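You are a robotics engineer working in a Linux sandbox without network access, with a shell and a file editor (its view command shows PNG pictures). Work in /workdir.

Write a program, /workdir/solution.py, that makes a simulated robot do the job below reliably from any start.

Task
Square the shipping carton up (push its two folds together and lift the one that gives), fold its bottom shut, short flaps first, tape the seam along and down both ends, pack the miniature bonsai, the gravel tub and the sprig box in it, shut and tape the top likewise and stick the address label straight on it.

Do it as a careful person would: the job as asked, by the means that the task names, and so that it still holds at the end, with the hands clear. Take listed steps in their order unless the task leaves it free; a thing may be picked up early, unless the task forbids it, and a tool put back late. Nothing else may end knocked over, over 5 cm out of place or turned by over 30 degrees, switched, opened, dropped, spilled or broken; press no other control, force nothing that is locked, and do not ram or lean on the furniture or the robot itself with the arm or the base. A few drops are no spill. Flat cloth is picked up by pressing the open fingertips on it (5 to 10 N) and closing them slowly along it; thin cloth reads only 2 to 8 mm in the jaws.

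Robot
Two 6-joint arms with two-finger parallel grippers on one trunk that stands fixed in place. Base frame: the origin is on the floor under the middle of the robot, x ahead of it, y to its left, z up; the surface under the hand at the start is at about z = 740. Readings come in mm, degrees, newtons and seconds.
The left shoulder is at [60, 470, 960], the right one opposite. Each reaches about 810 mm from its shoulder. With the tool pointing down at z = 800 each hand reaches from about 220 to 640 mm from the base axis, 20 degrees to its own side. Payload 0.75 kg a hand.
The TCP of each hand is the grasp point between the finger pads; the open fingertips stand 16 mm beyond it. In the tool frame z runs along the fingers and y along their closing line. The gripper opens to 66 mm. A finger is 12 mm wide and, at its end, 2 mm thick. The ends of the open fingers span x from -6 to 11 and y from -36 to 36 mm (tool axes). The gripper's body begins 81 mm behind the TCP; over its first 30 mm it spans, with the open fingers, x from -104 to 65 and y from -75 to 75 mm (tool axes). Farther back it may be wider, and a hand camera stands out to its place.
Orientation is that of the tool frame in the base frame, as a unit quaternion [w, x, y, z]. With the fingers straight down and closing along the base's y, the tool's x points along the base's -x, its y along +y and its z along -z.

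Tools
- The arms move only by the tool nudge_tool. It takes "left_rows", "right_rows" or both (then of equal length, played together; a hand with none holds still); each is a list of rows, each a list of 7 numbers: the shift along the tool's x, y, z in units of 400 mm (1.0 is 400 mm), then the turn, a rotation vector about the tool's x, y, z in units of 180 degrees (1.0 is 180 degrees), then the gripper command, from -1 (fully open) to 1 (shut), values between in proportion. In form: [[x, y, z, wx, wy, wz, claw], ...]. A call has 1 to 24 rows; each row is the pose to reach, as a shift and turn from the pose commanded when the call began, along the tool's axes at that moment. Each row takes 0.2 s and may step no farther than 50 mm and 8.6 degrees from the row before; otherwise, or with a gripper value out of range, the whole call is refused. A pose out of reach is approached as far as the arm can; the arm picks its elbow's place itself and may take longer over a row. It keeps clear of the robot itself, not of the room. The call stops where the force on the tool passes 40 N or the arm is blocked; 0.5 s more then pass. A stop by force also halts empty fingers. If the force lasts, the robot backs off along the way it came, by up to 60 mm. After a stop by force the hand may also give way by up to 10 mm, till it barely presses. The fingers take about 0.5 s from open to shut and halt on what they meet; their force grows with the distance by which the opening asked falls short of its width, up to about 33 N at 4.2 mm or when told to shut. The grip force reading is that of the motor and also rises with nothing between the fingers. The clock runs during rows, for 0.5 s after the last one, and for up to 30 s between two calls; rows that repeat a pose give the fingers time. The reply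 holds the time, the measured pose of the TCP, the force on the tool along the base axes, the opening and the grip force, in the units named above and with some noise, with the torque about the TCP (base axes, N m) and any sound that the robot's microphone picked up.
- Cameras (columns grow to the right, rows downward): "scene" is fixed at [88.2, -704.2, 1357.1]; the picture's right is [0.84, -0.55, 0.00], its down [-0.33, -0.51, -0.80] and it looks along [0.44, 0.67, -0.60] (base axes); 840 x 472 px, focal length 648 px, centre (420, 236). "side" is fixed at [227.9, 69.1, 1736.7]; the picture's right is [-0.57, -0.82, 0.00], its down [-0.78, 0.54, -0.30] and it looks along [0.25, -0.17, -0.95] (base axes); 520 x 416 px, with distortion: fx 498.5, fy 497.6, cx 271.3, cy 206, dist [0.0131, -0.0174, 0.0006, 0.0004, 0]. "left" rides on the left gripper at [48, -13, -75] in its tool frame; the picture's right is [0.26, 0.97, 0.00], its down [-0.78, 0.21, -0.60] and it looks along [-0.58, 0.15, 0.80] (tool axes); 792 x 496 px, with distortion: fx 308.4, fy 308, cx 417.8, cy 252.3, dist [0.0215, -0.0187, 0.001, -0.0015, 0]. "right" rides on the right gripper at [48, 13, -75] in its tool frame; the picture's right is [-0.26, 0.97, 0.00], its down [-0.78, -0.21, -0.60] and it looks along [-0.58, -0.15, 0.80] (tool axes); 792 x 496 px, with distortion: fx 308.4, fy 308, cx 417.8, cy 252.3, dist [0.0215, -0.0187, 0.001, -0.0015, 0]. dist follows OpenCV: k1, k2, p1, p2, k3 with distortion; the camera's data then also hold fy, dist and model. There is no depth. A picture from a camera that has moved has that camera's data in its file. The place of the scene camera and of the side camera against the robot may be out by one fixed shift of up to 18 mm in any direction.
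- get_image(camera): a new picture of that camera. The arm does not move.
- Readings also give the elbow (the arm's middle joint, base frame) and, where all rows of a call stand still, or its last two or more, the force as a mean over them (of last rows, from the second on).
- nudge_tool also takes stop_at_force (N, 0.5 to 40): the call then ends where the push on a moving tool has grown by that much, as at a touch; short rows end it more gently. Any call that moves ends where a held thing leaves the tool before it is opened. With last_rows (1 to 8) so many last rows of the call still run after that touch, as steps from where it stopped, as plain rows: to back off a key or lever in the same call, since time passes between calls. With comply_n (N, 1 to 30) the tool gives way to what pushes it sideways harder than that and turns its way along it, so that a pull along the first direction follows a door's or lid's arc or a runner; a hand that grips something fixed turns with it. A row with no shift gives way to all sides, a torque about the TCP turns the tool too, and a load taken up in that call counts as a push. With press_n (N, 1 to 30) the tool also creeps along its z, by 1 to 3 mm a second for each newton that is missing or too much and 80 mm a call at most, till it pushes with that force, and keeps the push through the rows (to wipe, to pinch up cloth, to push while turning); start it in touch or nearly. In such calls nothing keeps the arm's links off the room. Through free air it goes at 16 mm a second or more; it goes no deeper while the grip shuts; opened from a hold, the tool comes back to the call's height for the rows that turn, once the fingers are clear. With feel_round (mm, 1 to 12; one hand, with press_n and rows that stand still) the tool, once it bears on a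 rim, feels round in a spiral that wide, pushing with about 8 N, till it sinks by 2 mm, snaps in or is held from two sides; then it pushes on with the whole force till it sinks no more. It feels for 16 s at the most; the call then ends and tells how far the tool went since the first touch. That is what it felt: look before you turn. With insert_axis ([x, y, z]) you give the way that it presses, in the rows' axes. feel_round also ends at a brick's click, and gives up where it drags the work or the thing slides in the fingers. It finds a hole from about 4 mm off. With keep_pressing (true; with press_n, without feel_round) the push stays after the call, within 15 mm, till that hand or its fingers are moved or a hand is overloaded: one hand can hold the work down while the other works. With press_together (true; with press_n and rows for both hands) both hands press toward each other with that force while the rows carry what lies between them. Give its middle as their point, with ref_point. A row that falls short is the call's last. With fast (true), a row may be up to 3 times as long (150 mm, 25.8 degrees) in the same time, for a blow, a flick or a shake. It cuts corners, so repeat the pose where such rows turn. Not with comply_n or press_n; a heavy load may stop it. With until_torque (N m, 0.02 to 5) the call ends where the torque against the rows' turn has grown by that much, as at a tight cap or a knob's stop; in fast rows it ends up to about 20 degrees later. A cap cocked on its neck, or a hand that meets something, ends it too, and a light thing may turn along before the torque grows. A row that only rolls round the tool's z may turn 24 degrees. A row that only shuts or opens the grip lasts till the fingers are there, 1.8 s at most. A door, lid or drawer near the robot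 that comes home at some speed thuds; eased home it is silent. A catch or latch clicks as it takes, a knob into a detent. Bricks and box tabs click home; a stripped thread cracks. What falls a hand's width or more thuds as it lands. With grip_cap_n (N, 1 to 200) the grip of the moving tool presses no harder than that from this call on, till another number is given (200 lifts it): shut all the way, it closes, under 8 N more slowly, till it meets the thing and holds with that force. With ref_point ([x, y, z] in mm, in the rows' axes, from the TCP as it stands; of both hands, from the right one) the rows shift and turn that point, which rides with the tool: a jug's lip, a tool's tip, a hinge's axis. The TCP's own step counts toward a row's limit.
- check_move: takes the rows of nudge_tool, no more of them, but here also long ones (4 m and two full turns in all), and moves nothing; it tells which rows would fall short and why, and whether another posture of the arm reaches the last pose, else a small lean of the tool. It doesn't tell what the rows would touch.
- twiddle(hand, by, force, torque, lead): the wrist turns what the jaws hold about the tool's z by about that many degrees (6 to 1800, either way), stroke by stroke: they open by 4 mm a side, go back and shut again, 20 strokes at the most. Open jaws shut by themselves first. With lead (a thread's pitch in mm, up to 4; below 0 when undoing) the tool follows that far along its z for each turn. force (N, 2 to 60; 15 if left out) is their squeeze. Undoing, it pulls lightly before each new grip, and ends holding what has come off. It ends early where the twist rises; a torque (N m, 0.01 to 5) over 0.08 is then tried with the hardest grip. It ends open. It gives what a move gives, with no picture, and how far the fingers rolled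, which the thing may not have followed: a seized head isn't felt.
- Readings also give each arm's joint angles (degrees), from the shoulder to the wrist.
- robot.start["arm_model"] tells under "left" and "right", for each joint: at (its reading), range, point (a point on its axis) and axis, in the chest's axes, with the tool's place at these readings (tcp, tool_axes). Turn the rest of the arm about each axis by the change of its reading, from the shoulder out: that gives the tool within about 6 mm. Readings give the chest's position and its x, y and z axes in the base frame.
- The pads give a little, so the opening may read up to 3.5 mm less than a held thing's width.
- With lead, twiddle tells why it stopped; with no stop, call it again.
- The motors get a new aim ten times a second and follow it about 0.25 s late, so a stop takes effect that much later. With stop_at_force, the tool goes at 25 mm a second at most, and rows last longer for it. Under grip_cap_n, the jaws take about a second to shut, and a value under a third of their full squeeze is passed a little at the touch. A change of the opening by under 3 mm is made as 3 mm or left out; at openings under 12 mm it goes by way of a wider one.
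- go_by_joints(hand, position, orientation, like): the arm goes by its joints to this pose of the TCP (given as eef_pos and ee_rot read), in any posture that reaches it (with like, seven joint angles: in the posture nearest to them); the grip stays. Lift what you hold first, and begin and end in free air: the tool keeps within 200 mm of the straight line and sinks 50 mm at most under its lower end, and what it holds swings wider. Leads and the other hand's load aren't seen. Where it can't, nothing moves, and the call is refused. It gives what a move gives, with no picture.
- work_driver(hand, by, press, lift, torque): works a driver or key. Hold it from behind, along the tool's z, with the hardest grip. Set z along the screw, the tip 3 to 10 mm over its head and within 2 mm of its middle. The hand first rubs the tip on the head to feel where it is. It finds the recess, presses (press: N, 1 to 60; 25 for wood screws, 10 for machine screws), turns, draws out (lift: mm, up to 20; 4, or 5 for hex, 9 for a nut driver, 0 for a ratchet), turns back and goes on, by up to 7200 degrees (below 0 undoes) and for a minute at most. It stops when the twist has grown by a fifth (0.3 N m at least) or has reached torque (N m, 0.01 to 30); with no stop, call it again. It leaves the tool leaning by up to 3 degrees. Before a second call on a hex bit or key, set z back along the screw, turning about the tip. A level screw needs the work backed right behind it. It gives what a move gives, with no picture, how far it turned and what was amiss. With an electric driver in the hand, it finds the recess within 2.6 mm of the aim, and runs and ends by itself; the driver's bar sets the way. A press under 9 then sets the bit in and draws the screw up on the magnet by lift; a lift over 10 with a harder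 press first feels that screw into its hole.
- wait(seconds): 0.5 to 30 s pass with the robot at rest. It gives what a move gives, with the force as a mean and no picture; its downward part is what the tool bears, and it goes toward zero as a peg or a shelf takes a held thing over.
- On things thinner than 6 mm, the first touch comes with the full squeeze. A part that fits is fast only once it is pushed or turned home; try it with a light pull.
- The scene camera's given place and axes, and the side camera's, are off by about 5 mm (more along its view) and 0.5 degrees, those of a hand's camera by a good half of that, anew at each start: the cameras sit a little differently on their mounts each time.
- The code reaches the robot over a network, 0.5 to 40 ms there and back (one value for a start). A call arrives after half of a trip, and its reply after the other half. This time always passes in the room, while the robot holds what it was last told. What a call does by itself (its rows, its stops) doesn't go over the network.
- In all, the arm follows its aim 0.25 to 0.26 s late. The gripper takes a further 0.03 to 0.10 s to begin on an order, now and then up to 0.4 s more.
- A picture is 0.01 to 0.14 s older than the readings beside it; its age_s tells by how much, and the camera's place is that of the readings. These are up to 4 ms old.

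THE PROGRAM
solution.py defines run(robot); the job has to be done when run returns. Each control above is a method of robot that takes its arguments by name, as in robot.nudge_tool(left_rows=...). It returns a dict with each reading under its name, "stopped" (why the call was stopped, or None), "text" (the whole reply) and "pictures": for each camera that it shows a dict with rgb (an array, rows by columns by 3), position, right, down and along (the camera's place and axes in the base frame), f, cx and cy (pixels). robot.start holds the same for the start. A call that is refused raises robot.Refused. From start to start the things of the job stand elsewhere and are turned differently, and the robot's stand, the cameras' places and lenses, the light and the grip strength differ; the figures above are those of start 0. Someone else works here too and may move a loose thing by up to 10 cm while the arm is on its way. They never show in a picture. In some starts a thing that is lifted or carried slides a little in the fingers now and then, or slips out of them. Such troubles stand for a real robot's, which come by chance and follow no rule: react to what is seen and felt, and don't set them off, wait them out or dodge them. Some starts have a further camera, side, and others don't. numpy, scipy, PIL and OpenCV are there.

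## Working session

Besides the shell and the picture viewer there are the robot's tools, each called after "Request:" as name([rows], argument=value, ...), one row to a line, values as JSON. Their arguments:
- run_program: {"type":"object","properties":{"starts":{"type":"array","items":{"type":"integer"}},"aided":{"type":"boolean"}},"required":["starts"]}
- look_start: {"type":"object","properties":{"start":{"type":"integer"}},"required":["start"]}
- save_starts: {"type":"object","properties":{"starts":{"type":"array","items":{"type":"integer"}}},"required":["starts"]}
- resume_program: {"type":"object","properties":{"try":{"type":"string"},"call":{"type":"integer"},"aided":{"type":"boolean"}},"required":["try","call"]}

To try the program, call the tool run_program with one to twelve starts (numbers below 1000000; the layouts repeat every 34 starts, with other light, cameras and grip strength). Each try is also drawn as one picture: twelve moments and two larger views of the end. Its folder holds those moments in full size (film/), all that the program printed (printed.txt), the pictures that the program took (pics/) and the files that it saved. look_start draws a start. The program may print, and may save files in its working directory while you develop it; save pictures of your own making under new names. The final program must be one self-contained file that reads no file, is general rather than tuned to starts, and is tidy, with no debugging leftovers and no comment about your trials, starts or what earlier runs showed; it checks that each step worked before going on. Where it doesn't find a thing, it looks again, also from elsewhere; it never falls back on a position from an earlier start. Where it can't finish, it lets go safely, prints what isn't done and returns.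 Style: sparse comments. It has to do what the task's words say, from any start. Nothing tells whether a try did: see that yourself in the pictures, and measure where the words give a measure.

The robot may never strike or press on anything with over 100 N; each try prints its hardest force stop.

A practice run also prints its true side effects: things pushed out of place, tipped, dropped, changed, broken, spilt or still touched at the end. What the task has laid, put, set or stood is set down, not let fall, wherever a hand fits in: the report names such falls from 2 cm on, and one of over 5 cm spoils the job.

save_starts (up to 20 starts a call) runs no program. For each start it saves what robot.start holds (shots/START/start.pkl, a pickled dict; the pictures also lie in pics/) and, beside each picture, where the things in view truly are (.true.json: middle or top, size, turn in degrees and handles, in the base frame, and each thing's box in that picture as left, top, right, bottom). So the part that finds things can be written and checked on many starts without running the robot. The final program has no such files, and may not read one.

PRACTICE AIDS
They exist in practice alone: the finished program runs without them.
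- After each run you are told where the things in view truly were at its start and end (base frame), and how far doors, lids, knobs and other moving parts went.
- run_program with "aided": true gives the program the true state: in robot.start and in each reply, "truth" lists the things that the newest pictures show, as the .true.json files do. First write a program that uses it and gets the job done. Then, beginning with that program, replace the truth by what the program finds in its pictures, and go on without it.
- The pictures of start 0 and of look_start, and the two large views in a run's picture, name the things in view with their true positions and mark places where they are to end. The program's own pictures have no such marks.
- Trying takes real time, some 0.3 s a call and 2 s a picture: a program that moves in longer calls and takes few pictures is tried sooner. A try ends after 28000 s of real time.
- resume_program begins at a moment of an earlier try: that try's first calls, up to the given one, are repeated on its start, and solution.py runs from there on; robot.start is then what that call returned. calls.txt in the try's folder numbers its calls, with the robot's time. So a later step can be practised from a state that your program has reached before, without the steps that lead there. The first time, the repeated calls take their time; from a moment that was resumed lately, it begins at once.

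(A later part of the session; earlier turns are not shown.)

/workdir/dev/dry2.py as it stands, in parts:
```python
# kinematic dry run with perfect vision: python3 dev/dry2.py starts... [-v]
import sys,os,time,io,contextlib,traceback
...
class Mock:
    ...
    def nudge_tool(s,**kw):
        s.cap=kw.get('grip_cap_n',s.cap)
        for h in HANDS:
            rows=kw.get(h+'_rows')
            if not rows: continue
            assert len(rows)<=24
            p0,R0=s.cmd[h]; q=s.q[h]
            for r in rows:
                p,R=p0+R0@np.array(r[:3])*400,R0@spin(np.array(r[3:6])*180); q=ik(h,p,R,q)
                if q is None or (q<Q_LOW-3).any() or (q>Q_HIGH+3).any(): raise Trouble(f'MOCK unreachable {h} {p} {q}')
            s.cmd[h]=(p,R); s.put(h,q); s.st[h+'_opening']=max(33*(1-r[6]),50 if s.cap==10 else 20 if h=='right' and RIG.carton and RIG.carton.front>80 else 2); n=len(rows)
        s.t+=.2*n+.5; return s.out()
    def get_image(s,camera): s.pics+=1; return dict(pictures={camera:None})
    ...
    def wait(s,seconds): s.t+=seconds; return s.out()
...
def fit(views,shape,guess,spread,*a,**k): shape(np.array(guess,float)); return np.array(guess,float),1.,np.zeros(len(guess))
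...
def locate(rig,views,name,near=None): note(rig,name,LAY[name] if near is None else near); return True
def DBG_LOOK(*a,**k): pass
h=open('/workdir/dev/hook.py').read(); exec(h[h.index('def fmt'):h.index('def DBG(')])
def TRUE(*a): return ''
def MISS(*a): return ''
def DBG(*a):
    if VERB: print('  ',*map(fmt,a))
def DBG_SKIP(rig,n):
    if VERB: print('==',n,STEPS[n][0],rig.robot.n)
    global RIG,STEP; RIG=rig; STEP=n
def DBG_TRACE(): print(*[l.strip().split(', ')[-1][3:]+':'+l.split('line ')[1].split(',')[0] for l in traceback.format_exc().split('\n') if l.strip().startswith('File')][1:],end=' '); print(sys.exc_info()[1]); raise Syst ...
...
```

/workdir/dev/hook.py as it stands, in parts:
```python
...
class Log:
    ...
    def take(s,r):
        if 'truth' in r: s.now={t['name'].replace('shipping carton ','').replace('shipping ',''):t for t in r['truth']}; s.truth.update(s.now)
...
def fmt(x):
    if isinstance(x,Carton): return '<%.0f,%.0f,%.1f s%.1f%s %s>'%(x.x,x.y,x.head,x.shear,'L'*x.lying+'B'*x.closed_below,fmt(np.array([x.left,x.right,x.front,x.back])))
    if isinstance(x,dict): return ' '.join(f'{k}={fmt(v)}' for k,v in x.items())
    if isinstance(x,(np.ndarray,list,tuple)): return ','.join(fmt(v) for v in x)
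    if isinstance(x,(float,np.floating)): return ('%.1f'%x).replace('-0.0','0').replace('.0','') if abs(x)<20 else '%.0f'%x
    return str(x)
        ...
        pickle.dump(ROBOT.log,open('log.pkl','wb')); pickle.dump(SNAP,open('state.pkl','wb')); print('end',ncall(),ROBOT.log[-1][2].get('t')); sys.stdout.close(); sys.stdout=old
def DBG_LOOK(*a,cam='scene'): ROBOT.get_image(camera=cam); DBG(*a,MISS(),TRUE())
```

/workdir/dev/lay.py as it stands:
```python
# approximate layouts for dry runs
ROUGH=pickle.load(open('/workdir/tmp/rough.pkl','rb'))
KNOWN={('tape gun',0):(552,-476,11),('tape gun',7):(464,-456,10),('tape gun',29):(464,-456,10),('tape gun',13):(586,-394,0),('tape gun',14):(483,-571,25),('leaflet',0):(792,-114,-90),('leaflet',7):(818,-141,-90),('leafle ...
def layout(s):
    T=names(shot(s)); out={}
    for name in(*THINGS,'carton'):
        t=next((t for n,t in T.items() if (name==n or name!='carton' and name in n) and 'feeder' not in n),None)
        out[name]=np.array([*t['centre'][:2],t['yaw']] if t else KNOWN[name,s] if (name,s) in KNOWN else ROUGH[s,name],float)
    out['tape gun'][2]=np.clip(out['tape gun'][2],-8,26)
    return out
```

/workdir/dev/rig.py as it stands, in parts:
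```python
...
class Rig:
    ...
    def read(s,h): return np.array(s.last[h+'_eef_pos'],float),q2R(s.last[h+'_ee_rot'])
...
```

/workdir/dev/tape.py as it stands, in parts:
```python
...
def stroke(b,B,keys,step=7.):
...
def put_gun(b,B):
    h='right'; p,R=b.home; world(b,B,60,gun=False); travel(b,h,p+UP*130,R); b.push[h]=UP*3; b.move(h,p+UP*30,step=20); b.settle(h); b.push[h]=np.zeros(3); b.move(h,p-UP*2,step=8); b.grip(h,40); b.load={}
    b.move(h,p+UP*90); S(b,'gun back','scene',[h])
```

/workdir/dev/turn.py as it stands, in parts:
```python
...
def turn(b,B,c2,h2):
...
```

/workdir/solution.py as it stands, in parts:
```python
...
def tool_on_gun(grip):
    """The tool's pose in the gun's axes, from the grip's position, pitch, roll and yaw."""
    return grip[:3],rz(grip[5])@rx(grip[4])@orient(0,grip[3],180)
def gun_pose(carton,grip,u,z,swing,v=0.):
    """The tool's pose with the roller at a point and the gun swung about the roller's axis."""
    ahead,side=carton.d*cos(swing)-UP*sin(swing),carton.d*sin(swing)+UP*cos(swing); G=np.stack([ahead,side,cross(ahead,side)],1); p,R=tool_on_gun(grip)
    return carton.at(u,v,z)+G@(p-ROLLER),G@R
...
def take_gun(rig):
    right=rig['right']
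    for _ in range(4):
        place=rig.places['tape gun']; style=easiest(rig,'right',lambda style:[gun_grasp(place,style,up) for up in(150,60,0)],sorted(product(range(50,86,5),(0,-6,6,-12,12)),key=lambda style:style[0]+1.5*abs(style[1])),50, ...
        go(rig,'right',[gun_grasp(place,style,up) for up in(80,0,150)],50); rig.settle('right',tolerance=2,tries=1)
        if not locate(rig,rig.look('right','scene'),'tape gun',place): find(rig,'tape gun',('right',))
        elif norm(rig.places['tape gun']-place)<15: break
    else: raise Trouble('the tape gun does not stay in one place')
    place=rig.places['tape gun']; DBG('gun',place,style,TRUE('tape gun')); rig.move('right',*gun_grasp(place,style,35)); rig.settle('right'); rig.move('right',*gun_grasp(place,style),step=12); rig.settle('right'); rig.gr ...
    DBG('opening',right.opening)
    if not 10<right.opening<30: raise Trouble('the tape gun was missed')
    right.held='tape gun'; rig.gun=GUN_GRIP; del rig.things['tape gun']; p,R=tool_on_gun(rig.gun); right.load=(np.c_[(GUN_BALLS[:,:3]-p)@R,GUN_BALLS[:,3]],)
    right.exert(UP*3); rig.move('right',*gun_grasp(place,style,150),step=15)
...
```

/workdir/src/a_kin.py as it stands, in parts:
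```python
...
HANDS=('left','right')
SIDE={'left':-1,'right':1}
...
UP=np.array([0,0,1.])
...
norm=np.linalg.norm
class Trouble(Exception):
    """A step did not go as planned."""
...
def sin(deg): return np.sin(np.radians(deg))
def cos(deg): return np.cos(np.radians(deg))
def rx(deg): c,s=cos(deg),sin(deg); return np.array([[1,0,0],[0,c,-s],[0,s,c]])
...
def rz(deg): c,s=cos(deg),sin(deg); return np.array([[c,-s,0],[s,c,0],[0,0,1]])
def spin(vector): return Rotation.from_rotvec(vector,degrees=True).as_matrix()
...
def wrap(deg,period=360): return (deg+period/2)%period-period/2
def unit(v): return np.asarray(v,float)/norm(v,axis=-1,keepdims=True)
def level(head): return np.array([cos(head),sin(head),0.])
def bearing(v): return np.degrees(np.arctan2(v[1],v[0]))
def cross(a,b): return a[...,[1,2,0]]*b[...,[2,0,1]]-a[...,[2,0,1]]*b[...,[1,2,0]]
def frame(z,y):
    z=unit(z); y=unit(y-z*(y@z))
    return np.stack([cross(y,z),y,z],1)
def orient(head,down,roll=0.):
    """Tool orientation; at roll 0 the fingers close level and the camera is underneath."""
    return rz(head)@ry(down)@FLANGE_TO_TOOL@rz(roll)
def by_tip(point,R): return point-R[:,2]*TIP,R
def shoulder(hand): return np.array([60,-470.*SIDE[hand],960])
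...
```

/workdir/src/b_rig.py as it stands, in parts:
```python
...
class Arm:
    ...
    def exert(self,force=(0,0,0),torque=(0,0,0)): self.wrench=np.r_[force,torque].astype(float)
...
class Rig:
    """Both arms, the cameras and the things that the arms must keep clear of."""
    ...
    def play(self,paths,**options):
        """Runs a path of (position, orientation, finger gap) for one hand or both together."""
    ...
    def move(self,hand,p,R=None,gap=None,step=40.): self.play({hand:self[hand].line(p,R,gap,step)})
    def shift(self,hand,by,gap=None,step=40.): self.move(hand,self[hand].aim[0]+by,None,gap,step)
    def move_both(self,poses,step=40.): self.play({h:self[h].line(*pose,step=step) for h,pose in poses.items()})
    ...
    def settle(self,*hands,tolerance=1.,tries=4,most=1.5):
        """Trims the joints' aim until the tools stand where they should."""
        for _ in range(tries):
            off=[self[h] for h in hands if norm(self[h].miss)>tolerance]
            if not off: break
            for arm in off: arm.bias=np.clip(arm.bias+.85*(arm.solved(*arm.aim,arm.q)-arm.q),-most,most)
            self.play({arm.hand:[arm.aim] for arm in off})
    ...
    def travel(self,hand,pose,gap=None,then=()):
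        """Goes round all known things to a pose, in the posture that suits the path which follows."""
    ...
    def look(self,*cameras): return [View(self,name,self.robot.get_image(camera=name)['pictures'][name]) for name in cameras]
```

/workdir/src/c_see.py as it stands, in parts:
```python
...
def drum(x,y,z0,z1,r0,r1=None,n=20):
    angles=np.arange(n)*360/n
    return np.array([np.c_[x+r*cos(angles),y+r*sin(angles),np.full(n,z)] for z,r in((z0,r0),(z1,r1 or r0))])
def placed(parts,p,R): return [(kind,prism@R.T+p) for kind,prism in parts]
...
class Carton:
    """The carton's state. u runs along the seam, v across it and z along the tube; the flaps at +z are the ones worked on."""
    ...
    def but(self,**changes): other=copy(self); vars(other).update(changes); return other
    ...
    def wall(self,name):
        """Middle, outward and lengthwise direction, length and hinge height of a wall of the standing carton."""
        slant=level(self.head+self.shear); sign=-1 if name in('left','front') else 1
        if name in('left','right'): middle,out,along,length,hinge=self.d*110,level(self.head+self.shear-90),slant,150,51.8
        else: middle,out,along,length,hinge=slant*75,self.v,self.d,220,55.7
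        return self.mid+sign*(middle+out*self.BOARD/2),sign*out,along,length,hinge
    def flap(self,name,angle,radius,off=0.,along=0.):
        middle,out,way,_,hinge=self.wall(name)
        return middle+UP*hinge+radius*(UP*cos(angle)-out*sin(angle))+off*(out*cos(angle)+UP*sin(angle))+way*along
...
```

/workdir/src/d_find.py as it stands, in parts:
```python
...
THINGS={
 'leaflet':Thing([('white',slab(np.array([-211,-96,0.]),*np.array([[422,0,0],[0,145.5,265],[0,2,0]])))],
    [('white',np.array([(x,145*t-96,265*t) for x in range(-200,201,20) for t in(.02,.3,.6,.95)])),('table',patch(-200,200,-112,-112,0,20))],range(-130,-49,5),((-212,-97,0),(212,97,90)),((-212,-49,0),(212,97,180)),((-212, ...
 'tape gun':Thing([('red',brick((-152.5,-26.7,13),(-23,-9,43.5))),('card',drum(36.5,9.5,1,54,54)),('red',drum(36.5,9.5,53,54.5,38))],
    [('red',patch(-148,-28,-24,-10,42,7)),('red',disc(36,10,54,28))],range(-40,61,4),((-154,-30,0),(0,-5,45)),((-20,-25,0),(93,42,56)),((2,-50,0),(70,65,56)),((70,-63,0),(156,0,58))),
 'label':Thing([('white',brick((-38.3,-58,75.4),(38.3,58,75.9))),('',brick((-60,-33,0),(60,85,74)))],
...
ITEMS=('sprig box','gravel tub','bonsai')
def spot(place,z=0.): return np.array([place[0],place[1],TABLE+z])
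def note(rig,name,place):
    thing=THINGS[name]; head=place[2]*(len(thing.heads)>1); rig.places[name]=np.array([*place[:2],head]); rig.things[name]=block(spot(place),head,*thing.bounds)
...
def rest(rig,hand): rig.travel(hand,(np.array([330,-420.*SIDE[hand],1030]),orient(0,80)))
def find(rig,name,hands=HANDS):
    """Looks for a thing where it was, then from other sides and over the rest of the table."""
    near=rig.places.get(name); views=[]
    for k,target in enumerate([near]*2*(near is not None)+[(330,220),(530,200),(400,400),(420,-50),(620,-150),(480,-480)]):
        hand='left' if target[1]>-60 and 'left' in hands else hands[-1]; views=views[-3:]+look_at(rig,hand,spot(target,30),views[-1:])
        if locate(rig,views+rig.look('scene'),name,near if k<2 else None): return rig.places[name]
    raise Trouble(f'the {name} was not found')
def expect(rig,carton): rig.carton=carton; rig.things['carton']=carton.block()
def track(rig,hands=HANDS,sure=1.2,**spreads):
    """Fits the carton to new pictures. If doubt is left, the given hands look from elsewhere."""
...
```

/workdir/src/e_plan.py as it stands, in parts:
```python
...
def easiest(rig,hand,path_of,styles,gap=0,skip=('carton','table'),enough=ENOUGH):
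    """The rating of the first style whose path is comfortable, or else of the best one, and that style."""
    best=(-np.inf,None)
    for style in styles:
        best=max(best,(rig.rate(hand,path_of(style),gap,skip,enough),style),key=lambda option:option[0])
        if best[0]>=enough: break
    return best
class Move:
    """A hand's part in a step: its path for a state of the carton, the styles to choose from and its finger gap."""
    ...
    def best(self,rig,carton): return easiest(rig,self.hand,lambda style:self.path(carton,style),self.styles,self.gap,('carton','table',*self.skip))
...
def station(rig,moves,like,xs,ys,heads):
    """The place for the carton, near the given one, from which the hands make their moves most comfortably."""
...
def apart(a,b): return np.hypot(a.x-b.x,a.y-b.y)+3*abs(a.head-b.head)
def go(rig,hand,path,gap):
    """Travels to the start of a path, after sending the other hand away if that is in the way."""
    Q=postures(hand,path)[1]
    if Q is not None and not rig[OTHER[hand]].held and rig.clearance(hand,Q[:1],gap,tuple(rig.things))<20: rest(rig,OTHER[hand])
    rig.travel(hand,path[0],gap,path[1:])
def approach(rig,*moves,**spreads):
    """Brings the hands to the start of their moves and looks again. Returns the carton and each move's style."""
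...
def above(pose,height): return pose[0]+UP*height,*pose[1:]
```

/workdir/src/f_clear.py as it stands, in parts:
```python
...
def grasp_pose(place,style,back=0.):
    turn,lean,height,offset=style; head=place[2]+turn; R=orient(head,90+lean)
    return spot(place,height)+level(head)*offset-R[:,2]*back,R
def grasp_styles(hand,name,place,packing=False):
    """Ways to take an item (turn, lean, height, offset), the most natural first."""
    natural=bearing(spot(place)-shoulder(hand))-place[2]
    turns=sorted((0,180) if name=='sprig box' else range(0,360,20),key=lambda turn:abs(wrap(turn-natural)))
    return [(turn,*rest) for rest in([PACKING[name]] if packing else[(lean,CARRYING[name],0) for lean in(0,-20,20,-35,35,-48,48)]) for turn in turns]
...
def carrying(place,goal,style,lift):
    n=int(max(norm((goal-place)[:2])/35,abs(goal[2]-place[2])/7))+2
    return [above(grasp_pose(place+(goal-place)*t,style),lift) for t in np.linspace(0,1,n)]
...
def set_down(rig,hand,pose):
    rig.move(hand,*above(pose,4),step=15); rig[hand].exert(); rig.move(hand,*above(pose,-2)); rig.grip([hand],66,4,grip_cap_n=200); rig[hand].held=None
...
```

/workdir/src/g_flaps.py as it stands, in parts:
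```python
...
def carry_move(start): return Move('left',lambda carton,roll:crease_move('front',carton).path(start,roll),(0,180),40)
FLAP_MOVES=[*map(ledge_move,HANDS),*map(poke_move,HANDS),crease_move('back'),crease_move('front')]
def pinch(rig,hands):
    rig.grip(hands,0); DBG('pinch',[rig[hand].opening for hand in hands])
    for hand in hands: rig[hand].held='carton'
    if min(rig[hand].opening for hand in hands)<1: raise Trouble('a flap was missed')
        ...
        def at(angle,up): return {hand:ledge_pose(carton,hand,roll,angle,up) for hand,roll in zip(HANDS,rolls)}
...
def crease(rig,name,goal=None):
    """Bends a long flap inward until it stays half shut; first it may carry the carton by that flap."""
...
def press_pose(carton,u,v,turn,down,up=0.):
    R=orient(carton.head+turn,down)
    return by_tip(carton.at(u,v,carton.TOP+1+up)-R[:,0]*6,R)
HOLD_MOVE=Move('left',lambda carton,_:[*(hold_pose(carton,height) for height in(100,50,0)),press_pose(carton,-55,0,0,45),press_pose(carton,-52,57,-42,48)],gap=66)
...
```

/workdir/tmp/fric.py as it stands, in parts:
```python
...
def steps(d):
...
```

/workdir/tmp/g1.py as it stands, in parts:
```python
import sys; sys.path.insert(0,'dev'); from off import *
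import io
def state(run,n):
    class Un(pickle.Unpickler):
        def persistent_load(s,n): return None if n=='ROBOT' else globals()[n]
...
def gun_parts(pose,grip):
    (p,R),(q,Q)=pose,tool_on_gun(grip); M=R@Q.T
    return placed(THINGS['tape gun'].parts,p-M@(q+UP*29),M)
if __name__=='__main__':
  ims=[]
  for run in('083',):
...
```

```bash
cd /workdir; cat > src/i_tape.py <<'E'

#: Taping
ROLLER=np.array([144,-50,0.])
GUN_GRIP=np.array([-41,-17,-2,48,0,0.])
GUN_BALLS=np.array([(-130,-17,0,20),(-90,-17,0,20),(41,10,0,62),(100,-20,0,35),(140,-40,0,32)],float)
GUN_FLEX=4.9
ON_TOP=Carton.TOP+12
ON_END=125.5
def tool_on_gun(grip):
    """The tool's pose in the gun's axes, from the grip's position, pitch, roll and yaw."""
    return grip[:3],rz(grip[5])@rx(grip[4])@orient(0,grip[3],180)
def gun_at(pose,grip): (p,R),(q,Q)=pose,tool_on_gun(grip); return p-R@Q.T@q,R@Q.T
def gun_pose(carton,grip,u,z,swing,v=0.):
    """The tool's pose with the roller at a point and the gun swung about the roller's axis."""
    ahead,side=carton.d*cos(swing)-UP*sin(swing),carton.d*sin(swing)+UP*cos(swing); G=np.stack([ahead,side,cross(ahead,side)],1); p,R=tool_on_gun(grip)
    return carton.at(u,v,z)+G@(p-ROLLER),G@R
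STROKE_MOVE=Move('right',lambda carton,_:[gun_pose(carton,GUN_GRIP,*key) for key in((150,92,130),(142,12,141),(103,ON_TOP,124),(-10,ON_TOP,90),(-104,ON_TOP,54),(-130,ON_TOP,34),(-126,10,32))],skip=('tape gun',))
def gun_grasp(place,style,up=0.):
    p,R=tool_on_gun(np.array([-42,-17,2,*style,0]))
    return spot(place,29+up)+rz(place[2])@p,rz(place[2])@R
def gun_style(rig,place):
    styles=sorted(product(range(50,86,5),(0,-6,6,-12,12)),key=lambda style:style[0]+1.5*abs(style[1]))
    return easiest(rig,'right',lambda style:[gun_grasp(place,style,up) for up in(150,60,0)],styles,50,('tape gun','table'),2)[1]
def take_gun(rig):
    right=rig['right']
    for _ in range(4):
        place=rig.places['tape gun']; style=gun_style(rig,place)
        go(rig,'right',[gun_grasp(place,style,up) for up in(80,0,150)],50); rig.settle('right',tolerance=2,tries=1)
        if not locate(rig,rig.look('right','scene'),'tape gun',place): find(rig,'tape gun',('right',))
        elif norm(rig.places['tape gun']-place)<15: break
    else: raise Trouble('the tape gun does not stay in one place')
    place=rig.places['tape gun']; DBG('gun',place,style,TRUE('tape gun')); rig.move('right',*gun_grasp(place,style,35)); rig.settle('right'); rig.move('right',*gun_grasp(place,style),step=12); rig.settle('right'); rig.grip(['right'],0,5)
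    DBG('opening',right.opening)
    if not 10<right.opening<30: raise Trouble('the tape gun was missed')
    right.held='tape gun'; rig.gun=GUN_GRIP; del rig.things['tape gun']; p,R=tool_on_gun(rig.gun); right.load=(np.c_[(GUN_BALLS[:,:3]-p)@R,GUN_BALLS[:,3]],)
    right.exert(UP*3); rig.move('right',*gun_grasp(place,style,150),step=15)
def put_gun(rig):
    right=rig['right']; place=rig.places['tape gun']; style=gun_style(rig,place)
    rig.travel('right',gun_grasp(place,style,150),None,[gun_grasp(place,style)]); right.exert(UP*3); rig.move('right',*gun_grasp(place,style,30),step=15); rig.settle('right')
    right.exert(); rig.move('right',*gun_grasp(place,style,-2),step=8); rig.grip(['right'],46); right.held=None; right.load=(); note(rig,'tape gun',place)
    rig.move('right',*gun_grasp(place,style,80)); DBG_LOOK('gun back',place,TRUE('tape gun'),cam='right')
def see_gun(rig):
    """How the gun sits in the fingers."""
    pose=rig['right'].pose; parts=[(kind,prism-UP*29) for kind,prism in THINGS['tape gun'].parts]
    grip,share,doubt=fit(rig.look('right','scene'),lambda grip:placed(parts,*gun_at(pose,grip)),rig.gun,(6,2,4,8,4,3),(40,20,10,5,4),5.); DBG('grip',grip,share*100,doubt[3],rig['right'].opening,MISS(),TRUE())
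    if rig['right'].opening<10 or share<.4: raise Trouble('the tape gun does not sit in the hand')
    return grip
class Stroke:
    """Leads the gun's roller through keys: u, z, the gun's swing, and the push along u and z."""
    def __init__(self,rig,key): self.rig,self.key,self.trim=rig,key,0.
    def through(self,*keys,step=7.):
        """Returns how often the tape was heard coming off the roll."""
        rig=self.rig; carton,right=rig.carton,rig['right']; keys=np.array([self.key,*keys],float); self.key=keys[-1]; rig.heard=''; steps=np.abs(np.diff(keys,axis=0))
        rows=np.r_[0,np.cumsum(np.max([norm(steps[:,:2],axis=1)/step,steps[:,2]/4,norm(steps[:,3:],axis=1)/4.1],0))]; marks=np.linspace(0,rows[-1],int(rows[-1])+2)[1:]
        for u,z,swing,along,upward in zip(*(np.interp(marks,rows,column) for column in keys.T)):
            p,R=gun_pose(carton,rig.gun,u,z,swing,self.trim); force=carton.d*along+UP*upward; torque=cross(carton.at(u,0,z)-p,force)/1000
            right.exert(force+UP*3,torque); rig.play({'right':[(p,spin(torque*GUN_FLEX)@R)]})
            centre,axes=gun_at(right.pose,rig.gun); self.trim=np.clip(self.trim-.3*(centre+axes@ROLLER-carton.mid)@carton.v,-8,8)
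        DBG(keys[-1],'trim',self.trim,rig.heard.split())
        return rig.heard.count('rip')
def lay_tape(rig):
    """One strip: up the right end, along the seam and down the left end. Tells whether all of it was laid."""
    carton,left,right=rig.carton,rig['left'],rig['right']; top=carton.TOP
    rig.travel('right',gun_pose(carton,rig.gun,150,95,130),None,STROKE_MOVE.path(carton,())); right.exert(UP*3); rig.settle('right',most=3,tolerance=3); rig.gun=see_gun(rig)
    rig.move('right',*gun_pose(carton,rig.gun,142,12,141),step=20); rig.settle('right',most=3); stroke=Stroke(rig,(142,12,141,0,0))
    first=stroke.through((ON_END,12,141,0,0),(ON_END,12,141,-8,0))+stroke.through((ON_END,50,130,-8,0),step=5); DBG_LOOK('wall')
    stroke.through((128,top+4,128,0,0),(129,ON_TOP+10,126,0,0)); DBG(see_gun(rig))
    seam=stroke.through((103,ON_TOP+10,124,0,0),(103,ON_TOP,124,0,-2),(103,ON_TOP,124,0,-8))+stroke.through((-10,ON_TOP,91,0,-8),step=5); DBG_LOOK('half')
    left.exert(); rig.shift('left',UP*14,step=8); rig.move('left',*press_pose(carton,-52,57,-42,48,15),step=20); rig.move('left',*press_pose(carton,-52,57,-42,48,2)); rig.settle('left')
    left.exert(-UP*10); rig.move('left',*press_pose(carton,-52,57,-42,48))
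    seam+=stroke.through((-104,ON_TOP,54,0,-8),step=5); stroke.through((-108,ON_TOP+3,37,0,-2),(-130,ON_TOP+3,34,0,0),(-128,top-6,33,1,0)); DBG(see_gun(rig)); left.exert(-UP*10-carton.d*3); rig.play({'left':[left.aim]})
    last=stroke.through((-ON_END,top-8,32,8,0),(-ON_END,10,32,8,0),step=5); DBG_LOOK('end'); stroke.through((-ON_END,10,56,7,0)); DBG_LOOK('cut')
    stroke.through((-150,20,55,0,0),(-150,top+60,60,0,0),step=30); rig.move('right',*gun_pose(carton,rig.gun,150,top+120,110))
    left.exert(); rig.move('left',*press_pose(carton,-52,57,-42,48,70)); left.held=None; track(rig,('left',),front=10,back=10); DBG('rips',first,seam,last)
    return first>=2 and seam>=10 and last>=2
E
cat > src/j_turn.py <<'E'

#: Turning the carton over
DIAGONAL=34.7
def cage_pose(hand,centre,head,angle,roll):
    """An open hand round one upright edge of the carton, which is turned by an angle about its level diagonal."""
    toward=-level(head)*SIDE[hand]; M=spin(-level(head)*angle); R=M@orient(bearing(toward),22*cos(angle),roll)
    return by_tip(centre-toward*111.8-M@cross(UP,toward)*9.9-R[:,0]*6*np.clip(R[:,0]@toward*5,-1,1),R)
def turning(carton,goal,hand,roll):
    start,end=carton.at(0,0,-11),goal.at(0,0,11); first,last=carton.head-DIAGONAL,goal.head+DIAGONAL
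    path=[cage_pose(hand,start+UP*z,first,0,roll) for z in(0,15,30,50)]
    for t in np.linspace(0,1,31)[1:]: path.append(cage_pose(hand,spot(start+(end-start)*t,171+30*sin(180*t)-25*t*t),first+(last-first)*t,180*t,roll))
    return path+[cage_pose(hand,end+UP*z,last,180,roll) for z in(55,35,20,10,4,0)]
def drawn_back(pose,hand,head,back): return pose[0]+level(head)*SIDE[hand]*back,pose[1]
def turn_move(hand,start=None,goal=None):
    """A hand's part in the turn, for the carton as its start or else as its goal."""
    def path(carton,roll):
        first,last=start or carton,goal or carton; poses=turning(first,last,hand,roll)
        return [drawn_back(poses[0],hand,first.head-DIAGONAL,45),*poses[::3],above(drawn_back(poses[-1],hand,last.head+DIAGONAL,55),25)]
    return Move(hand,path,(180,0),56)
UPRIGHT=Carton(385,5,-95,closed_below=True)
def turn_over(rig):
    """Holds the carton by two opposite upright edges and turns it onto its taped bottom."""
    goal=station(rig,[*(turn_move(hand,start=rig.carton) for hand in HANDS),*map(splay_move,HANDS)],UPRIGHT,range(355,446,15),range(-85,51,15),range(-110,-79,5))
    carton,*rolls=approach(rig,*(turn_move(hand,goal=goal) for hand in HANDS)); paths={hand:turning(carton,goal,hand,roll) for hand,roll in zip(HANDS,rolls)}
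    rig.move_both({h:drawn_back(paths[h][0],h,carton.head-DIAGONAL,5) for h in HANDS},15); rig.settle(*HANDS)
    for start,end in((0,1),(1,4),(4,14),(14,24),(24,34),(34,40)):
        across=unit(paths['right'][end-1][0]-paths['left'][end-1][0])
        for hand in HANDS: rig[hand].exert(UP*.6-across*SIDE[hand]*6); rig[hand].held='carton'
        rig.play({h:paths[h][start:end]*(1 if start else 3) for h in HANDS}); DBG_LOOK(end)
    for hand in HANDS: rig[hand].exert(); rig[hand].held=None
    rig.move_both({h:above(drawn_back(paths[h][-1],h,goal.head+DIAGONAL,55),25) for h in HANDS},12); expect(rig,goal); track(rig)
E
cat > src/k_pack.py <<'E'

#: Packing
SLOTS={'sprig box':(-62,0,7.5),'gravel tub':(74,180,7.5),'bonsai':(9,180,3.5)}
SPLAYED={'left':'back','right':'front'}
def splay_pose(carton,hand,style,angle,back=0.):
    """A hand pinching the top edge of a long flap."""
    lean,roll=style; upward=UP*cos(angle)-carton.wall(SPLAYED[hand])[1]*sin(angle); along=-SIDE[hand]*carton.d
    return carton.flap(SPLAYED[hand],angle,66+back,0,np.interp(lean,[35,55],[20,45])*SIDE[hand]),frame(along*sin(lean)-upward*cos(lean),cross(upward,along))@rz(roll)
def splay_move(hand,goal=None):
    def path(carton,style):
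        first=getattr(carton,SPLAYED[hand]); last=carton.toward(goal or carton,1)
        return [splay_pose(carton,hand,style,first,35),splay_pose(carton,hand,style,first),*(splay_pose(last,hand,style,angle) for angle in(first,-22,-45))]
    return Move(hand,path,list(product((55,45,35),(0,180))),44)
def in_carton(carton,name,place,style,u):
    """An item's place in the carton, with the heading that spares the wrist a long turn."""
    head=place[2]+bearing(carton.mid-shoulder('left'))-bearing(spot(place)-shoulder('left'))
    return np.array([*carton.at(u,0,0)[:2],head+wrap(carton.head+SLOTS[name][1]-style[0]-head)])
def lowering(carton,name,place,style,shift=0.):
    """From over the rim to the carton's floor, passing clear of the end walls."""
    u,_,floor=SLOTS[name]; u+=shift; clear=np.clip(u,-52,64)
    return [above(grasp_pose(in_carton(carton,name,place,style,u),style),z) for u,z in((min(clear,20),200),(clear,130),(clear,floor+14),(u,floor+4),(u,floor))]
def packing(carton,name,place,style):
    over=in_carton(carton,name,place,style,np.clip(SLOTS[name][0],-52,20))
    return [*(above(grasp_pose(place,style),z) for z in(0,100)),*carrying(place,over,style,200)]
def pack_move(rig,name,place):
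    def path(carton,style): return [grasp_pose(place,style,95),*packing(carton,name,place,style)[::2],*lowering(carton,name,place,style)[:3]]
    return Move('left',path,grasp_styles('left',name,place,True),66,(name,))
def packing_place(rig):
    splayed=Carton(375,25,-80,closed_below=True).but(front=-20,back=-20)
    return station(rig,[*(pack_move(rig,name,rig.places[name]) for name in ITEMS if name in rig.things),*map(splay_move,HANDS),*FLAP_MOVES],splayed,range(345,436,15),range(-20,101,15),range(-100,-64,5))
def splay(rig):
    """Carries the carton to where it is packed and bends its long flaps outward, to let the gripper in."""
    goal=packing_place(rig); carton,*styles=approach(rig,*(splay_move(hand,goal) for hand in HANDS)); goal=carton.toward(goal.but(shear=carton.shear),1)
    def poses(state,t=0.,back=0.): return {h:splay_pose(state,h,style,getattr(carton,SPLAYED[h])*(1-t)-45*t,back) for h,style in zip(HANDS,styles)}
    def follow(steps): rig.play({h:[step[h] for step in steps] for h in HANDS})
    rig.move_both(poses(carton,0,30)); rig.settle(*HANDS); rig.move_both(poses(carton),15); rig.settle(*HANDS); pinch(rig,HANDS)
    follow([poses(carton.toward(goal,t)) for t in np.linspace(0,1,int(apart(carton,goal)/12)+2)[1:]])
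    for hand in HANDS: out=goal.wall(SPLAYED[hand])[1]; rig[hand].exert(out*3-UP*2,cross(UP,out)*.35)
    follow([poses(goal,t) for t in np.linspace(0,1,10)[1:]]); rig.wait(5); DBG_LOOK('splayed')
    for hand in HANDS: rig[hand].exert(); rig[hand].held=None
    follow([poses(goal,t) for t in np.linspace(1,.45,6)[1:]]); rig.grip(HANDS,24,3); rig.move_both(poses(goal,.45,50),15); expect(rig,goal.but(front=-20,back=-20))
    rest(rig,'right'); track(rig,front=10,back=10)
def pack(rig,name):
    left=rig['left']; style,=take(rig,'left',name,lambda place:pack_move(rig,name,place).best(rig,rig.carton)[1:]); place=rig.places[name]
    path=packing(rig.carton,name,place,style); rig.move('left',*path[2],step=20); rig.play({'left':path[3:]}); rig.settle('left',tolerance=2,tries=2)
    carton=track(rig,('right',)); path=lowering(carton,name,place,style); rig.move('left',*path[0]); rig.move('left',*path[1],step=20); rig.settle('left'); DBG_LOOK('in',TRUE(name),cam='left')
    rig.move('left',*path[2],step=10); rig.settle('left'); DBG_LOOK('low',TRUE(name),cam='left'); set_down(rig,'left',path[4]); DBG(MISS('left'))
    rig.move('left',*path[2]); rig.move('left',*path[1],step=25); rig.move('left',*path[0],step=25); DBG_LOOK('out',INSIDE(name),cam='left')
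def pack_all(rig):
    for name in ITEMS:
        if name in rig.things: pack(rig,name)
E
cat > src/l_label.py <<'E'

#: Labelling
LABEL_V=-22.
def peel_pose(place,roll,back=0.,up=0.):
    """The left hand at the label's free end, one finger under it."""
    return by_tip(spot(place,75+up)-level(place[2]+90)*(44+back),orient(place[2]+90,20,roll))
def peeling(place,roll): return [peel_pose(place,roll,*at) for at in((60,0),(0,0),(10,8),(25,25),(45,45),(70,70),(100,110))]
def lay_pose(carton,roll,height,back=0.):
    """The left hand on the arc that lays the hanging label down, far end first."""
    return by_tip(carton.at(55-np.sqrt(101**2-min(height,54)**2)-back,LABEL_V,carton.TOP+height),orient(carton.head,20,roll))
def dab_pose(carton,roll,u,up=0.): return by_tip(carton.at(u,LABEL_V,carton.TOP+2+up),orient(carton.head+180,72,roll))
LABEL_MOVES=[Move('left',lambda carton,roll:[lay_pose(carton,roll,*at) for at in((110,0),(6,0),(9,60))],(-90,),12),
 Move('right',lambda carton,roll:[dab_pose(carton,roll,*at) for at in((48,60),(48,0),(-48,0))],(0,180),30)]
def peel_label(rig):
    for _ in range(4):
        place=rig.places['label']; go(rig,'left',peeling(place,-90),36); rig.settle('left',tolerance=2,tries=1)
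        if not locate(rig,rig.look('left','scene'),'label',place): find(rig,'label')
        elif norm(rig.places['label']-place)<15: break
    else: raise Trouble('the label does not stay in one place')
    place=rig.places['label']; DBG(place,TRUE('label')); rig.move('left',*peel_pose(place,-90,28),step=12); rig.settle('left'); rig.move('left',*peel_pose(place,-90),step=8); rig.settle('left'); rig.grip(['left'],0)
    left=rig['left']; left.held='label'; DBG_LOOK('grip',TRUE('label'),cam='left')
    for pose in peeling(place,-90)[2:]: rig.move('left',*pose,step=5)
    left.load=(np.array([(0,0,50,45),(0,20,90,45)],float),); DBG_LOOK('peeled',TRUE('label'),cam='left'); rig.look('scene')
def stick_label(rig):
    left,right=rig['left'],rig['right']; carton,roll,other=approach(rig,*LABEL_MOVES); left.load=(); DBG_LOOK('over',INSIDE('label'),cam='right')
    rig.move('left',*lay_pose(carton,roll,68)); rig.settle('left')
    for height in(50,35,20,6): rig.move('left',*lay_pose(carton,roll,height),step=4); rig.settle('left',tries=1); DBG_LOOK(height,INSIDE('label'),cam='right')
    def dab(u):
        right.exert(); rig.move('right',*dab_pose(carton,other,u,12)); rig.settle('right',tolerance=2,tries=1); right.exert(-UP*5); rig.move('right',*dab_pose(carton,other,u),step=5)
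    def lift(): right.exert(); rig.shift('right',UP*14)
    dab(46); lift(); dab(5); rig.move('left',*lay_pose(carton,roll,9),12); rig.grip(['left'],12); rig.move('left',*lay_pose(carton,roll,9,60),step=5); left.held=None
    rig.move('left',*lay_pose(carton,roll,80,110)); lift(); dab(-25); lift(); dab(-48); right.exert(); rig.shift('right',UP*90); DBG_LOOK('done',INSIDE('label'),cam='right')
E
cat > src/y_run.py <<'E'

#: The job
def taping_place(rig):
    later=LABEL_MOVES if rig.carton.closed_below else[turn_move(hand,goal=UPRIGHT) for hand in HANDS]
    return station(rig,[carry_move(rig.carton),HOLD_MOVE,STROKE_MOVE,*later],rig.carton.but(x=375,y=-165,head=-50,shear=90),range(345,466,15),range(-210,-104,15),range(-65,-34,5))
def fold_long_flaps(rig):
    crease(rig,'back'); right=rig['right']; right.exert(); right.held=None; rig.shift('right',UP*60+rig.carton.d*25); rest(rig,'right')
    expect(rig,rig.carton.but(right=85)); track(rig,right=15,back=10); crease(rig,'front',taping_place(rig).but(shear=rig.carton.shear))
def finish(rig):
    for hand in HANDS: rest(rig,hand)
CLOSING=(('short',fold_short_flaps),('long',fold_long_flaps),('hold',hold_shut),('gun',take_gun),('tape',lay_tape),('gun back',put_gun))
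STEPS=(('find the things',survey),('make room',make_room),('push the carton into reach',bring_flat),('open the carton',open_tube),('stand it up',stand_up),('square it',square),
 *CLOSING,('turn',turn_over),('splay',splay),('pack',pack_all),*CLOSING,('peel',peel_label),('stick',stick_label),('finish',finish))
def run(robot):
    rig=Rig(robot)
    for number,(name,step) in enumerate(STEPS):
        if DBG_SKIP(rig,number): continue
        try: step(rig)
        except Trouble as trouble:
            DBG_TRACE()
            print('Trouble:',trouble); return
E
cat >> dev/hook.py <<'E'
def INSIDE(name):
    T=ROBOT.truth; t=next((t for n,t in T.items() if name in n and 'feeder' not in n),None); c,k=T['carton'],T['back wall']; mid=(np.array(c['centre'])+k['centre'])/2; d=RIG.carton.head+wrap(c['yaw']-RIG.carton.head,180)
    return '|uvz '+fmt((np.array(t['centre'])-mid)@rz(d))+' y%.0f t%s'%(wrap(t['yaw']-d,90),t.get('tilt'))+('' if any(name in n for n in ROBOT.now) else ' OLD')
E
python3 - <<'E'
s=open('dev/hook.py').read()
s=s.replace("def DBG_LOOK(*a,cam='scene'): ROBOT.get_image(camera=cam); DBG(*a,MISS(),TRUE())","def DBG_LOOK(*a,cam='scene',of=None,inside=None): ROBOT.get_image(camera=cam); DBG(*a,MISS(),INSIDE(inside) if inside else TRUE(of or 'carton'))")
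open('dev/hook.py','w').write(s)
import re,glob
for f in('src/i_tape.py','src/k_pack.py','src/l_label.py'):
    s=open(f).read(); s=re.sub(r"(DBG_LOOK\([^()]*),TRUE\(([^()]*)\)",r"\1,of=\2",s); s=re.sub(r"(DBG_LOOK\([^()]*),INSIDE\(([^()]*)\)",r"\1,inside=\2",s); open(f,'w').write(s)
s=open('dev/dry2.py').read(); s=s.replace("50 if s.cap==10 else 20 if h=='right' and RIG.carton and RIG.carton.front>80 else 2","50 if s.cap==10 else 20 if h=='right' and RIG.carton and RIG.carton.front>80 else 2"); open('dev/dry2.py','w').write(s)
E
python3 - <<'E'
import sys; sys.path.insert(0,'/workdir/tmp'); from sub import sub
sub('d_find.py',"drum(36.5,9.5,53,54.5,38)","drum(36.5,9.5,54.1,54.6,38)")
E
python3 tmp/g1.py | grep -v name; python3 dev/dry2.py 0 -v | grep -v track | tail -90 | cut -c1-150 | grep -v "^   hold\|trim\|pinch"
```

```text
[0] [-41.  -17.5   0.1  49.2   0.9   0.6] 0.55 [0.4 0.5 0.8 0.6 0.6 0.4] centre [-2.   1.3  0.4] handle [-2.9  3.2 -4.7] roller [ 516.9 -294.8  967. ]
[0, 2] [-40.8 -17.5   0.1  49.2   0.9   0.5] 0.7 [0.4 0.5 0.8 0.6 0.6 0.3] centre [-1.9  1.3  0.6] handle [-3.   3.2 -4.5] roller [ 517.3 -294.8  967. ]
[0, 1, 2] [-40.8 -17.5   0.1  49.2   0.9   0.5] 0.7 [0.4 0.5 0.8 0.6 0.6 0.3] centre [-1.9  1.3  0.6] handle [-3.   3.2 -4.5] roller [ 517.3 -294.8  967. ]
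[1, 2] [-38.7 -16.8  -1.6  49.4   0.1   0.5] 0.91 [1.9 1.8 3.5 2.6 2.8 1.8] centre [-2.8 -0.5  2.9] handle [-3.6  1.9 -2.1] roller [ 516.4 -296.5  969.4]
[0] [-41.2 -17.2  -0.6  49.1   1.2   0.3] 0.62 [0.5 0.4 1.  0.6 0.6 0.4] centre [-2.2  1.1  0.4] handle [-4.1  1.8 -5. ] roller [ 439.8 -211.9  978.2]
[0, 2] [-41.2 -17.5  -0.3  49.    1.    0.3] 0.64 [0.5 0.5 0.9 0.6 0.5 0.4] centre [-1.7  1.2  0.2] handle [-3.8  1.8 -5.1] roller [ 440.8 -211.7  977.8]
[0, 1, 2] [-41.2 -17.5  -0.3  49.    1.    0.3] 0.64 [0.5 0.5 0.9 0.6 0.5 0.4] centre [-1.7  1.2  0.2] handle [-3.8  1.8 -5.1] roller [ 440.8 -211.7  977.8]
[1, 2] [-39.  -17.2  -0.9  49.5  -0.3   0. ] 0.73 [2.  1.7 2.8 2.5 1.7 1.5] centre [-2.  -0.3  2.4] handle [-3.5  1.5 -3. ] roller [ 440.7 -213.7  979.6]
   floor left=-7.4 right=-10.8 
   in 
   pin 
   under 
== 4 stand it up 134
   station <385,15,-85.0 s48.0 0,0,0,0> 65 10,10,10,10,10,10,10,10
== 5 square it 149
   station <385,15,-85.0 s48.0 0,0,0,0> 65 10,10,10,10,10,10,10,10
== 6 short 166
== 7 long 195
   station <390,-165,-50.0 s90.0 86,85,0,39> 12.2 4.6,10,6.3,10,10
== 8 hold 247
== 9 gun 268
   gun 552,-476,11 50,0 
   opening 20
== 10 tape 282
   grip -41,-17,-2,48,0,0 100 0 20  
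   grip -41,-17,-2,48,0,0 100 0 20  
   -41,-17,-2,48,0,0
   grip -41,-17,-2,48,0,0 100 0 20  
   -41,-17,-2,48,0,0
   rips 0 0 0
== 11 gun back 404
== 12 turn 414
   station <385,5,-90.0 s90.0B 0,0,0,0> 60 2.4,1.2,9,10
== 13 splay 437
   station <375,70,-95.0 s90.0B 0,0,-20,-20> 14.5 10,8.6,10,10,10,10,10,10,10,10,10
== 14 pack 463
   take sprig box 500,310,139  180,0,36,20
   opening 50
   
   take gravel tub 300,420,0  340,16,58,0
   opening 50
   
   take bonsai 360,310,0  340,2,34,0
   opening 50
   
== 15 short 553
== 16 long 579
   station <420,-165,-45.0 s90.0B 86,85,-20,39> 23 8.6,9.2,10,10,10
== 17 hold 627
== 18 gun 646
   gun 552,-476,11 50,0 
   opening 20
== 19 tape 660
   grip -41,-17,-2,48,0,0 100 0 20  
   grip -41,-17,-2,48,0,0 100 0 20  
   -41,-17,-2,48,0,0
   grip -41,-17,-2,48,0,0 100 0 20  
   -41,-17,-2,48,0,0
   rips 0 0 0
== 20 gun back 782
== 21 peel 792
   607,207,-89 
== 22 stick 811
== 23 finish 860
ok 866 calls 181 pics 1089 s, cpu 31
```

```bash
cd /workdir; ./bd 99 083_start0 10
```

```text
resume 083_start0 call 378
```

Request:
resume_program(try="083_start0", call=378, aided=true)

```text
start 0: the program ran to its end; ended at 790 s after 292 calls; force stops 0; side effects: none; picture: runs/084_start0/film.png
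truly, at the start (base frame, mm): shipping carton middle [378.0, -83.0, 742.0], turned -62.0 degrees; miniature bonsai middle [362.0, 198.0, 783.0], turned 145.0 degrees; shipping carton inside top [334.0, -106.0, 818.0], turned -62.0 degrees; gravel tub middle [288.0, 104.0, 771.0], turned -175.0 degrees; sprig box middle [497.0, 205.0, 757.0], turned 128.0 degrees; address label middle [607.0, 207.0, 815.0], turned -89.0 degrees; shipping carton left bottom flap middle [282.0, -94.0, 748.0], turned to 0.0 degrees (shut 90.0, open 0.0); shipping carton front bottom flap middle [294.0, -127.0, 742.0], turned to 0.0 degrees (shut 90.0, open 0.0); shipping carton left wall middle [361.0, -52.0, 748.0], turned to 2.0 degrees (shut 90.0, open 0.0); shipping carton back bottom flap middle [364.0, -260.0, 751.0], turned to 0.0 degrees (shut 90.0, open 0.0); shipping carton back wall middle [447.0, -216.0, 751.0], turned to 178.0 degrees (shut 90.0, open 0.0); shipping carton right bottom flap middle [384.0, -289.0, 744.0], turned to -0.0 degrees (shut 90.0, open 0.0); shipping carton right wall middle [464.0, -247.0, 744.0], turned to 2.0 degrees (shut 90.0, open 0.0); shipping carton left top flap middle [441.0, -11.0, 748.0], turned to 0.0 degrees (shut 90.0, open 0.0); shipping carton front top flap middle [461.0, -40.0, 742.0], turned to 0.0 degrees (shut 90.0, open 0.0); label feeder middle [633.0, 208.0, 777.0], turned -89.0 degrees
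truly, at the end (base frame, mm): shipping carton middle [454.0, 64.0, 797.0], turned -95.0 degrees; miniature bonsai middle [364.0, 307.0, 783.0], turned 159.0 degrees; gravel tub middle [372.0, 0.0, 778.0], turned -33.0 degrees; sprig box middle [382.0, 130.0, 765.0], turned 85.0 degrees; address label middle [607.0, 207.0, 815.0], turned -89.0 degrees; shipping carton left top flap middle [387.0, 180.0, 887.0], turned to 0.1 degrees (shut 90.0, open 0.0); shipping carton left wall middle [387.0, 180.0, 797.0], turned to 88.6 degrees (shut 90.0, open 0.0); shipping carton back top flap middle [287.0, 74.0, 889.0], turned to -20.4 degrees (shut 90.0, open 0.0); shipping carton left bottom flap middle [384.0, 142.0, 746.0], turned to 89.9 degrees (shut 90.0, open 0.0); shipping carton front top flap middle [467.0, 63.0, 889.0], turned to -19.1 degrees (shut 90.0, open 0.0); shipping carton back wall middle [301.0, 73.0, 797.0], turned to 91.4 degrees (shut 90.0, open 0.0); shipping carton back bottom flap middle [339.0, 70.0, 742.0], turned to 90.2 degrees (shut 90.0, open 0.0); shipping carton front bottom flap middle [416.0, 67.0, 742.0], turned to 90.2 degrees (shut 90.0, open 0.0); label feeder middle [633.0, 208.0, 777.0], turned -89.0 degrees; shipping carton right top flap middle [368.0, -44.0, 887.0], turned to -1.5 degrees (shut 90.0, open 0.0); red tape gun middle [555.0, -474.0, 769.0], turned 12.0 degrees
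truly, parts that move: shipping carton left bottom flap turns from 90 (shut) to 0 (open) degrees: 0 at the start, 0 to 90 on the way, 89.9 at the end; shipping carton front bottom flap turns from 90 (shut) to 0 (open) degrees: 0 at the start, -1.8 to 90.3 on the way, 90.2 at the end; shipping carton left wall turns from 90 (shut) to 0 (open) degrees: 2 at the start, 2 to 89.8 on the way, 88.6 at the end; shipping carton back bottom flap turns from 90 (shut) to 0 (open) degrees: 0 at the start, -0.5 to 90.3 on the way, 90.2 at the end; shipping carton back wall turns from 90 (shut) to 0 (open) degrees: 178 at the start, 90.2 to 178 on the way, 91.4 at the end; shipping carton right bottom flap turns from 90 (shut) to 0 (open) degrees: -0 at the start, -0 to 93.4 on the way, 89.9 at the end; shipping carton right wall turns from 90 (shut) to 0 (open) degrees: 2 at the start, 2 to 89.8 on the way, 88.6 at the end; shipping carton left top flap turns from 90 (shut) to 0 (open) degrees: 0 at the start, 0 to 0.2 on the way, 0.1 at the end
```

```bash
cd /workdir; ./out "" "" 170
```

```text
# runs/084_start0
== 10 tape #378
385 grip -42,-16.6,-3.1,48,2.4,-0.3 73 0.7 22 l:-0.2,-0.2,0 r:-0.5,1.3,0 |T 404,-166 y-46 t90 kb90 kt1 fb90 ft2 lb90 lw89 rb90
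393 126,12,141,-8,0 trim 2.2 rip
401 126,50,130,-8,0 trim 4.2 rip,rip
402 wall l:-0.3,-0.2,0 r:-2.3,-1,-6 |T 404,-166 y-46 t90 kb90 kt1 fb90 ft2 lb90 lw89 rb90
407 129,79,126,0,0 trim 0.5 
409 grip -43,-16.1,-0.4,48,0.7,-2 69 0.6 22 l:-0.3,-0.2,0 r:1.8,-1.6,-3.6 |T 404,-166 y-46 t90 kb90 fb90 ft2 lb90 lw89 rb90
409 -43,-16.1,-0.4,48,0.7,-2
416 103,69,124,0,-8 trim -0.3 rip
439 -10,69,91,0,-8 trim 2.5 rip,rip,rip,rip,rip,rip,rip
440 half l:-0.2,-0.4,-0.1 r:1.2,-2.1,-7.2 |T 404,-166 y-46 t90 kb90 fb90 ft2 lb90 lw89 rb90
467 -104,69,54,0,-8 trim -0.6 rip,rip,rip
478 -128,51,33,1,0 trim 4.6 rip
480 grip -42,-18.6,-0.2,51,0.8,0.2 76 0.5 22 l:0.6,1.5,-0.2 r:1.6,-1.6,-5.3 |T 404,-164 y-46 t90 kb90 kt2 fb90 lb90 lw89 rb90
480 -42,-18.6,-0.2,51,0.8,0.2
491 -126,10,32,8,0 trim 8 rip,rip,rip
492 end l:-0.3,0.5,-0.4 r:1.3,-5.8,-5.5 |T 404,-166 y-46 t90 kb90 kt1 fb90 lb90 lw89 rb90
499 -126,10,56,7,0 trim 8 snap
500 cut l:-0.4,-0.2,-0.5 r:-3,-1.9,-8.1 |T 403,-166 y-46 t90 kb90 fb90 lb90 lw89 rb90
505 -150,117,60,0,0 trim 3.7 
510 track 3 <403,-161,-46.0 s89.7 89,90,89,93> 92 1.1 |T 402,-164 y-45 t90 kb90 fb90 lb90 lw89 rb90
510 rips 3 11 3
== 11 gun back #510
519 gun back 553,-473,11.3 l:-1.3,-0.4,3.5 r:0.3,0.5,-1.1 |T 555,-474,769 y12 t0
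== 12 turn #519
519 station <385,5,-90.0 s90.0B 0,0,0,0> 56 2.4,1.2,9,10
532 track 3 <402,-162,-45.0 s88.7 89,90,84,94> 92 0.4 |T 402,-164 y-45 t90 kb90 fb90 ft2 lb90 lw89 rb90
538 1 l:1.3,-0.3,5.1 r:-2.8,1.7,-0.6 |T 402,-164 y-46 t90 kb90 fb90 ft1 lb90 lw89 rb90
540 4 l:1.8,-1,2.9 r:-0.2,1.8,-0.5 |T 403,-164 y-45 t91 kb90 fb90 ft1 lb90 lw89 rb90
542 14 l:2.6,-0.9,2.7 r:-1.6,1.4,0.3 |T 404,-106 y-53 t135 kb90 fb90 ft1 lb90 lw89 rb90
544 24 l:2.5,-1.5,3.2 r:-2,1.7,0.9 |T 406,-44 y-84 t134 kb90 ft1 lb90 lw89 rb90
546 34 l:5.2,-1.3,6.1 r:-0.3,0.8,2.7 |T 388,5 y-92 t89 kb90 ft1 lb90 lw89 rb90
548 40 l:4.2,-0.4,5.8 r:-1,1.6,6.1 |T 386,5.5 y-92 t90 kb90 ft1 lb90 lw89 rb90
552 track 3 <385,7,-91.9 s91.5B 1.3,0,-1.1,1.5> 79 0.5 |T 386,5.5 y-92 t90 ft1 lw89
== 13 splay #552
552 station <375,70,-95.0 s90.0B 0,0,-20,-20> 12.1 10,8.6,10,10,10,10,10,10,10,10,10
566 track 3 <385,6,-92.1 s91.5B 1.2,7.8,-0.1,2.5> 90 1.5 |T 386,5.5 y-92 t90 ft1 lw89
571 pinch 2.2,2.2
575 splayed l:1.8,0,-0.4 r:-0.2,0.1,-1.7 |T 376,70 y-95 t90 kt-45 ft-45 lw89
582 track 3 <376,71,-94.6 s91.5B 1.2,6.8,-20,-18.4> 90 1.2 |T 378,70 y-95 t90 kt-20 ft-19 lw89
584 track 4 <375,72,-94.6 s91.5B 0.5,0.2,-20,-18.9> 92 0.8 |T 378,70 y-95 t90 kt-20 ft-19 lw89
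== 14 pack #584
588 take sprig box 490,312,-41 |T 494,309,757 y139 t0 0,0,36,20
591 opening 49
597 track 3 <376,71,-94.6 s91.7B 0.5,0.2,-21,-18.9> 90 0.8 |T 378,70 y-95 t90 kt-20 ft-19 lw89
604 in l:0.2,0.6,0.4 r:-1.6,0.1,-2.3 |T 381,120,889 y85 t0
607 low l:-0.2,0.7,-0.3 r:-1.4,-0.1,-2.2 |T 380,120,780 y85 t0
610 l:-0.1,1.5,-1.5
614 out l:-0.2,1.3,-4.6 r:-1.5,-0.1,-2.1 |uvz -62,-0.9,-32 y0 t0
618 take gravel tub 300,460,0 |T 304,459,771 y-119 t0 0,16,58,0
622 opening 51
628 track 3 <376,71,-94.7 s91.7B 0.5,0.2,-21,-20> 93 1 |T 378,70 y-95 t90 kt-20 ft-19 lw89
634 in l:0.1,-1,-0.1 r:-1.8,-0.3,-1.9 |T 372,8,902 y-34 t0
638 low l:-0.7,-0.3,-0.2 r:-1.8,-0.5,-1.9 |T 370,8,794 y-34 t0
641 l:0.5,0.1,0.1
645 out l:-0.2,-2.2,-0.5 r:-1.8,-0.5,-1.8 |uvz 69,0.5,-19 y-28 t0
648 not found bonsai 355,310,0 72 360,309,2.7 44 0.4,0.4,3.5 |T 364,307,783 y159 t0
655 not found bonsai 355,313,0 72 360,309,-6 44 0.4,0.4,3.5 |T 364,307,783 y159 t0
661 not found bonsai 356,314,0 72 360,308,-1.2 42 0.4,0.4,3.7 |T 364,307,783 y159 t0
667 not found bonsai 355,313,0 72 360,309,-0.8 42 0.4,0.4,3.6 |T 364,307,783 y159 t0
pack_all:1090 pack:1083 take:672
Trouble: the bonsai does not stay in one place
end 670 None
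```

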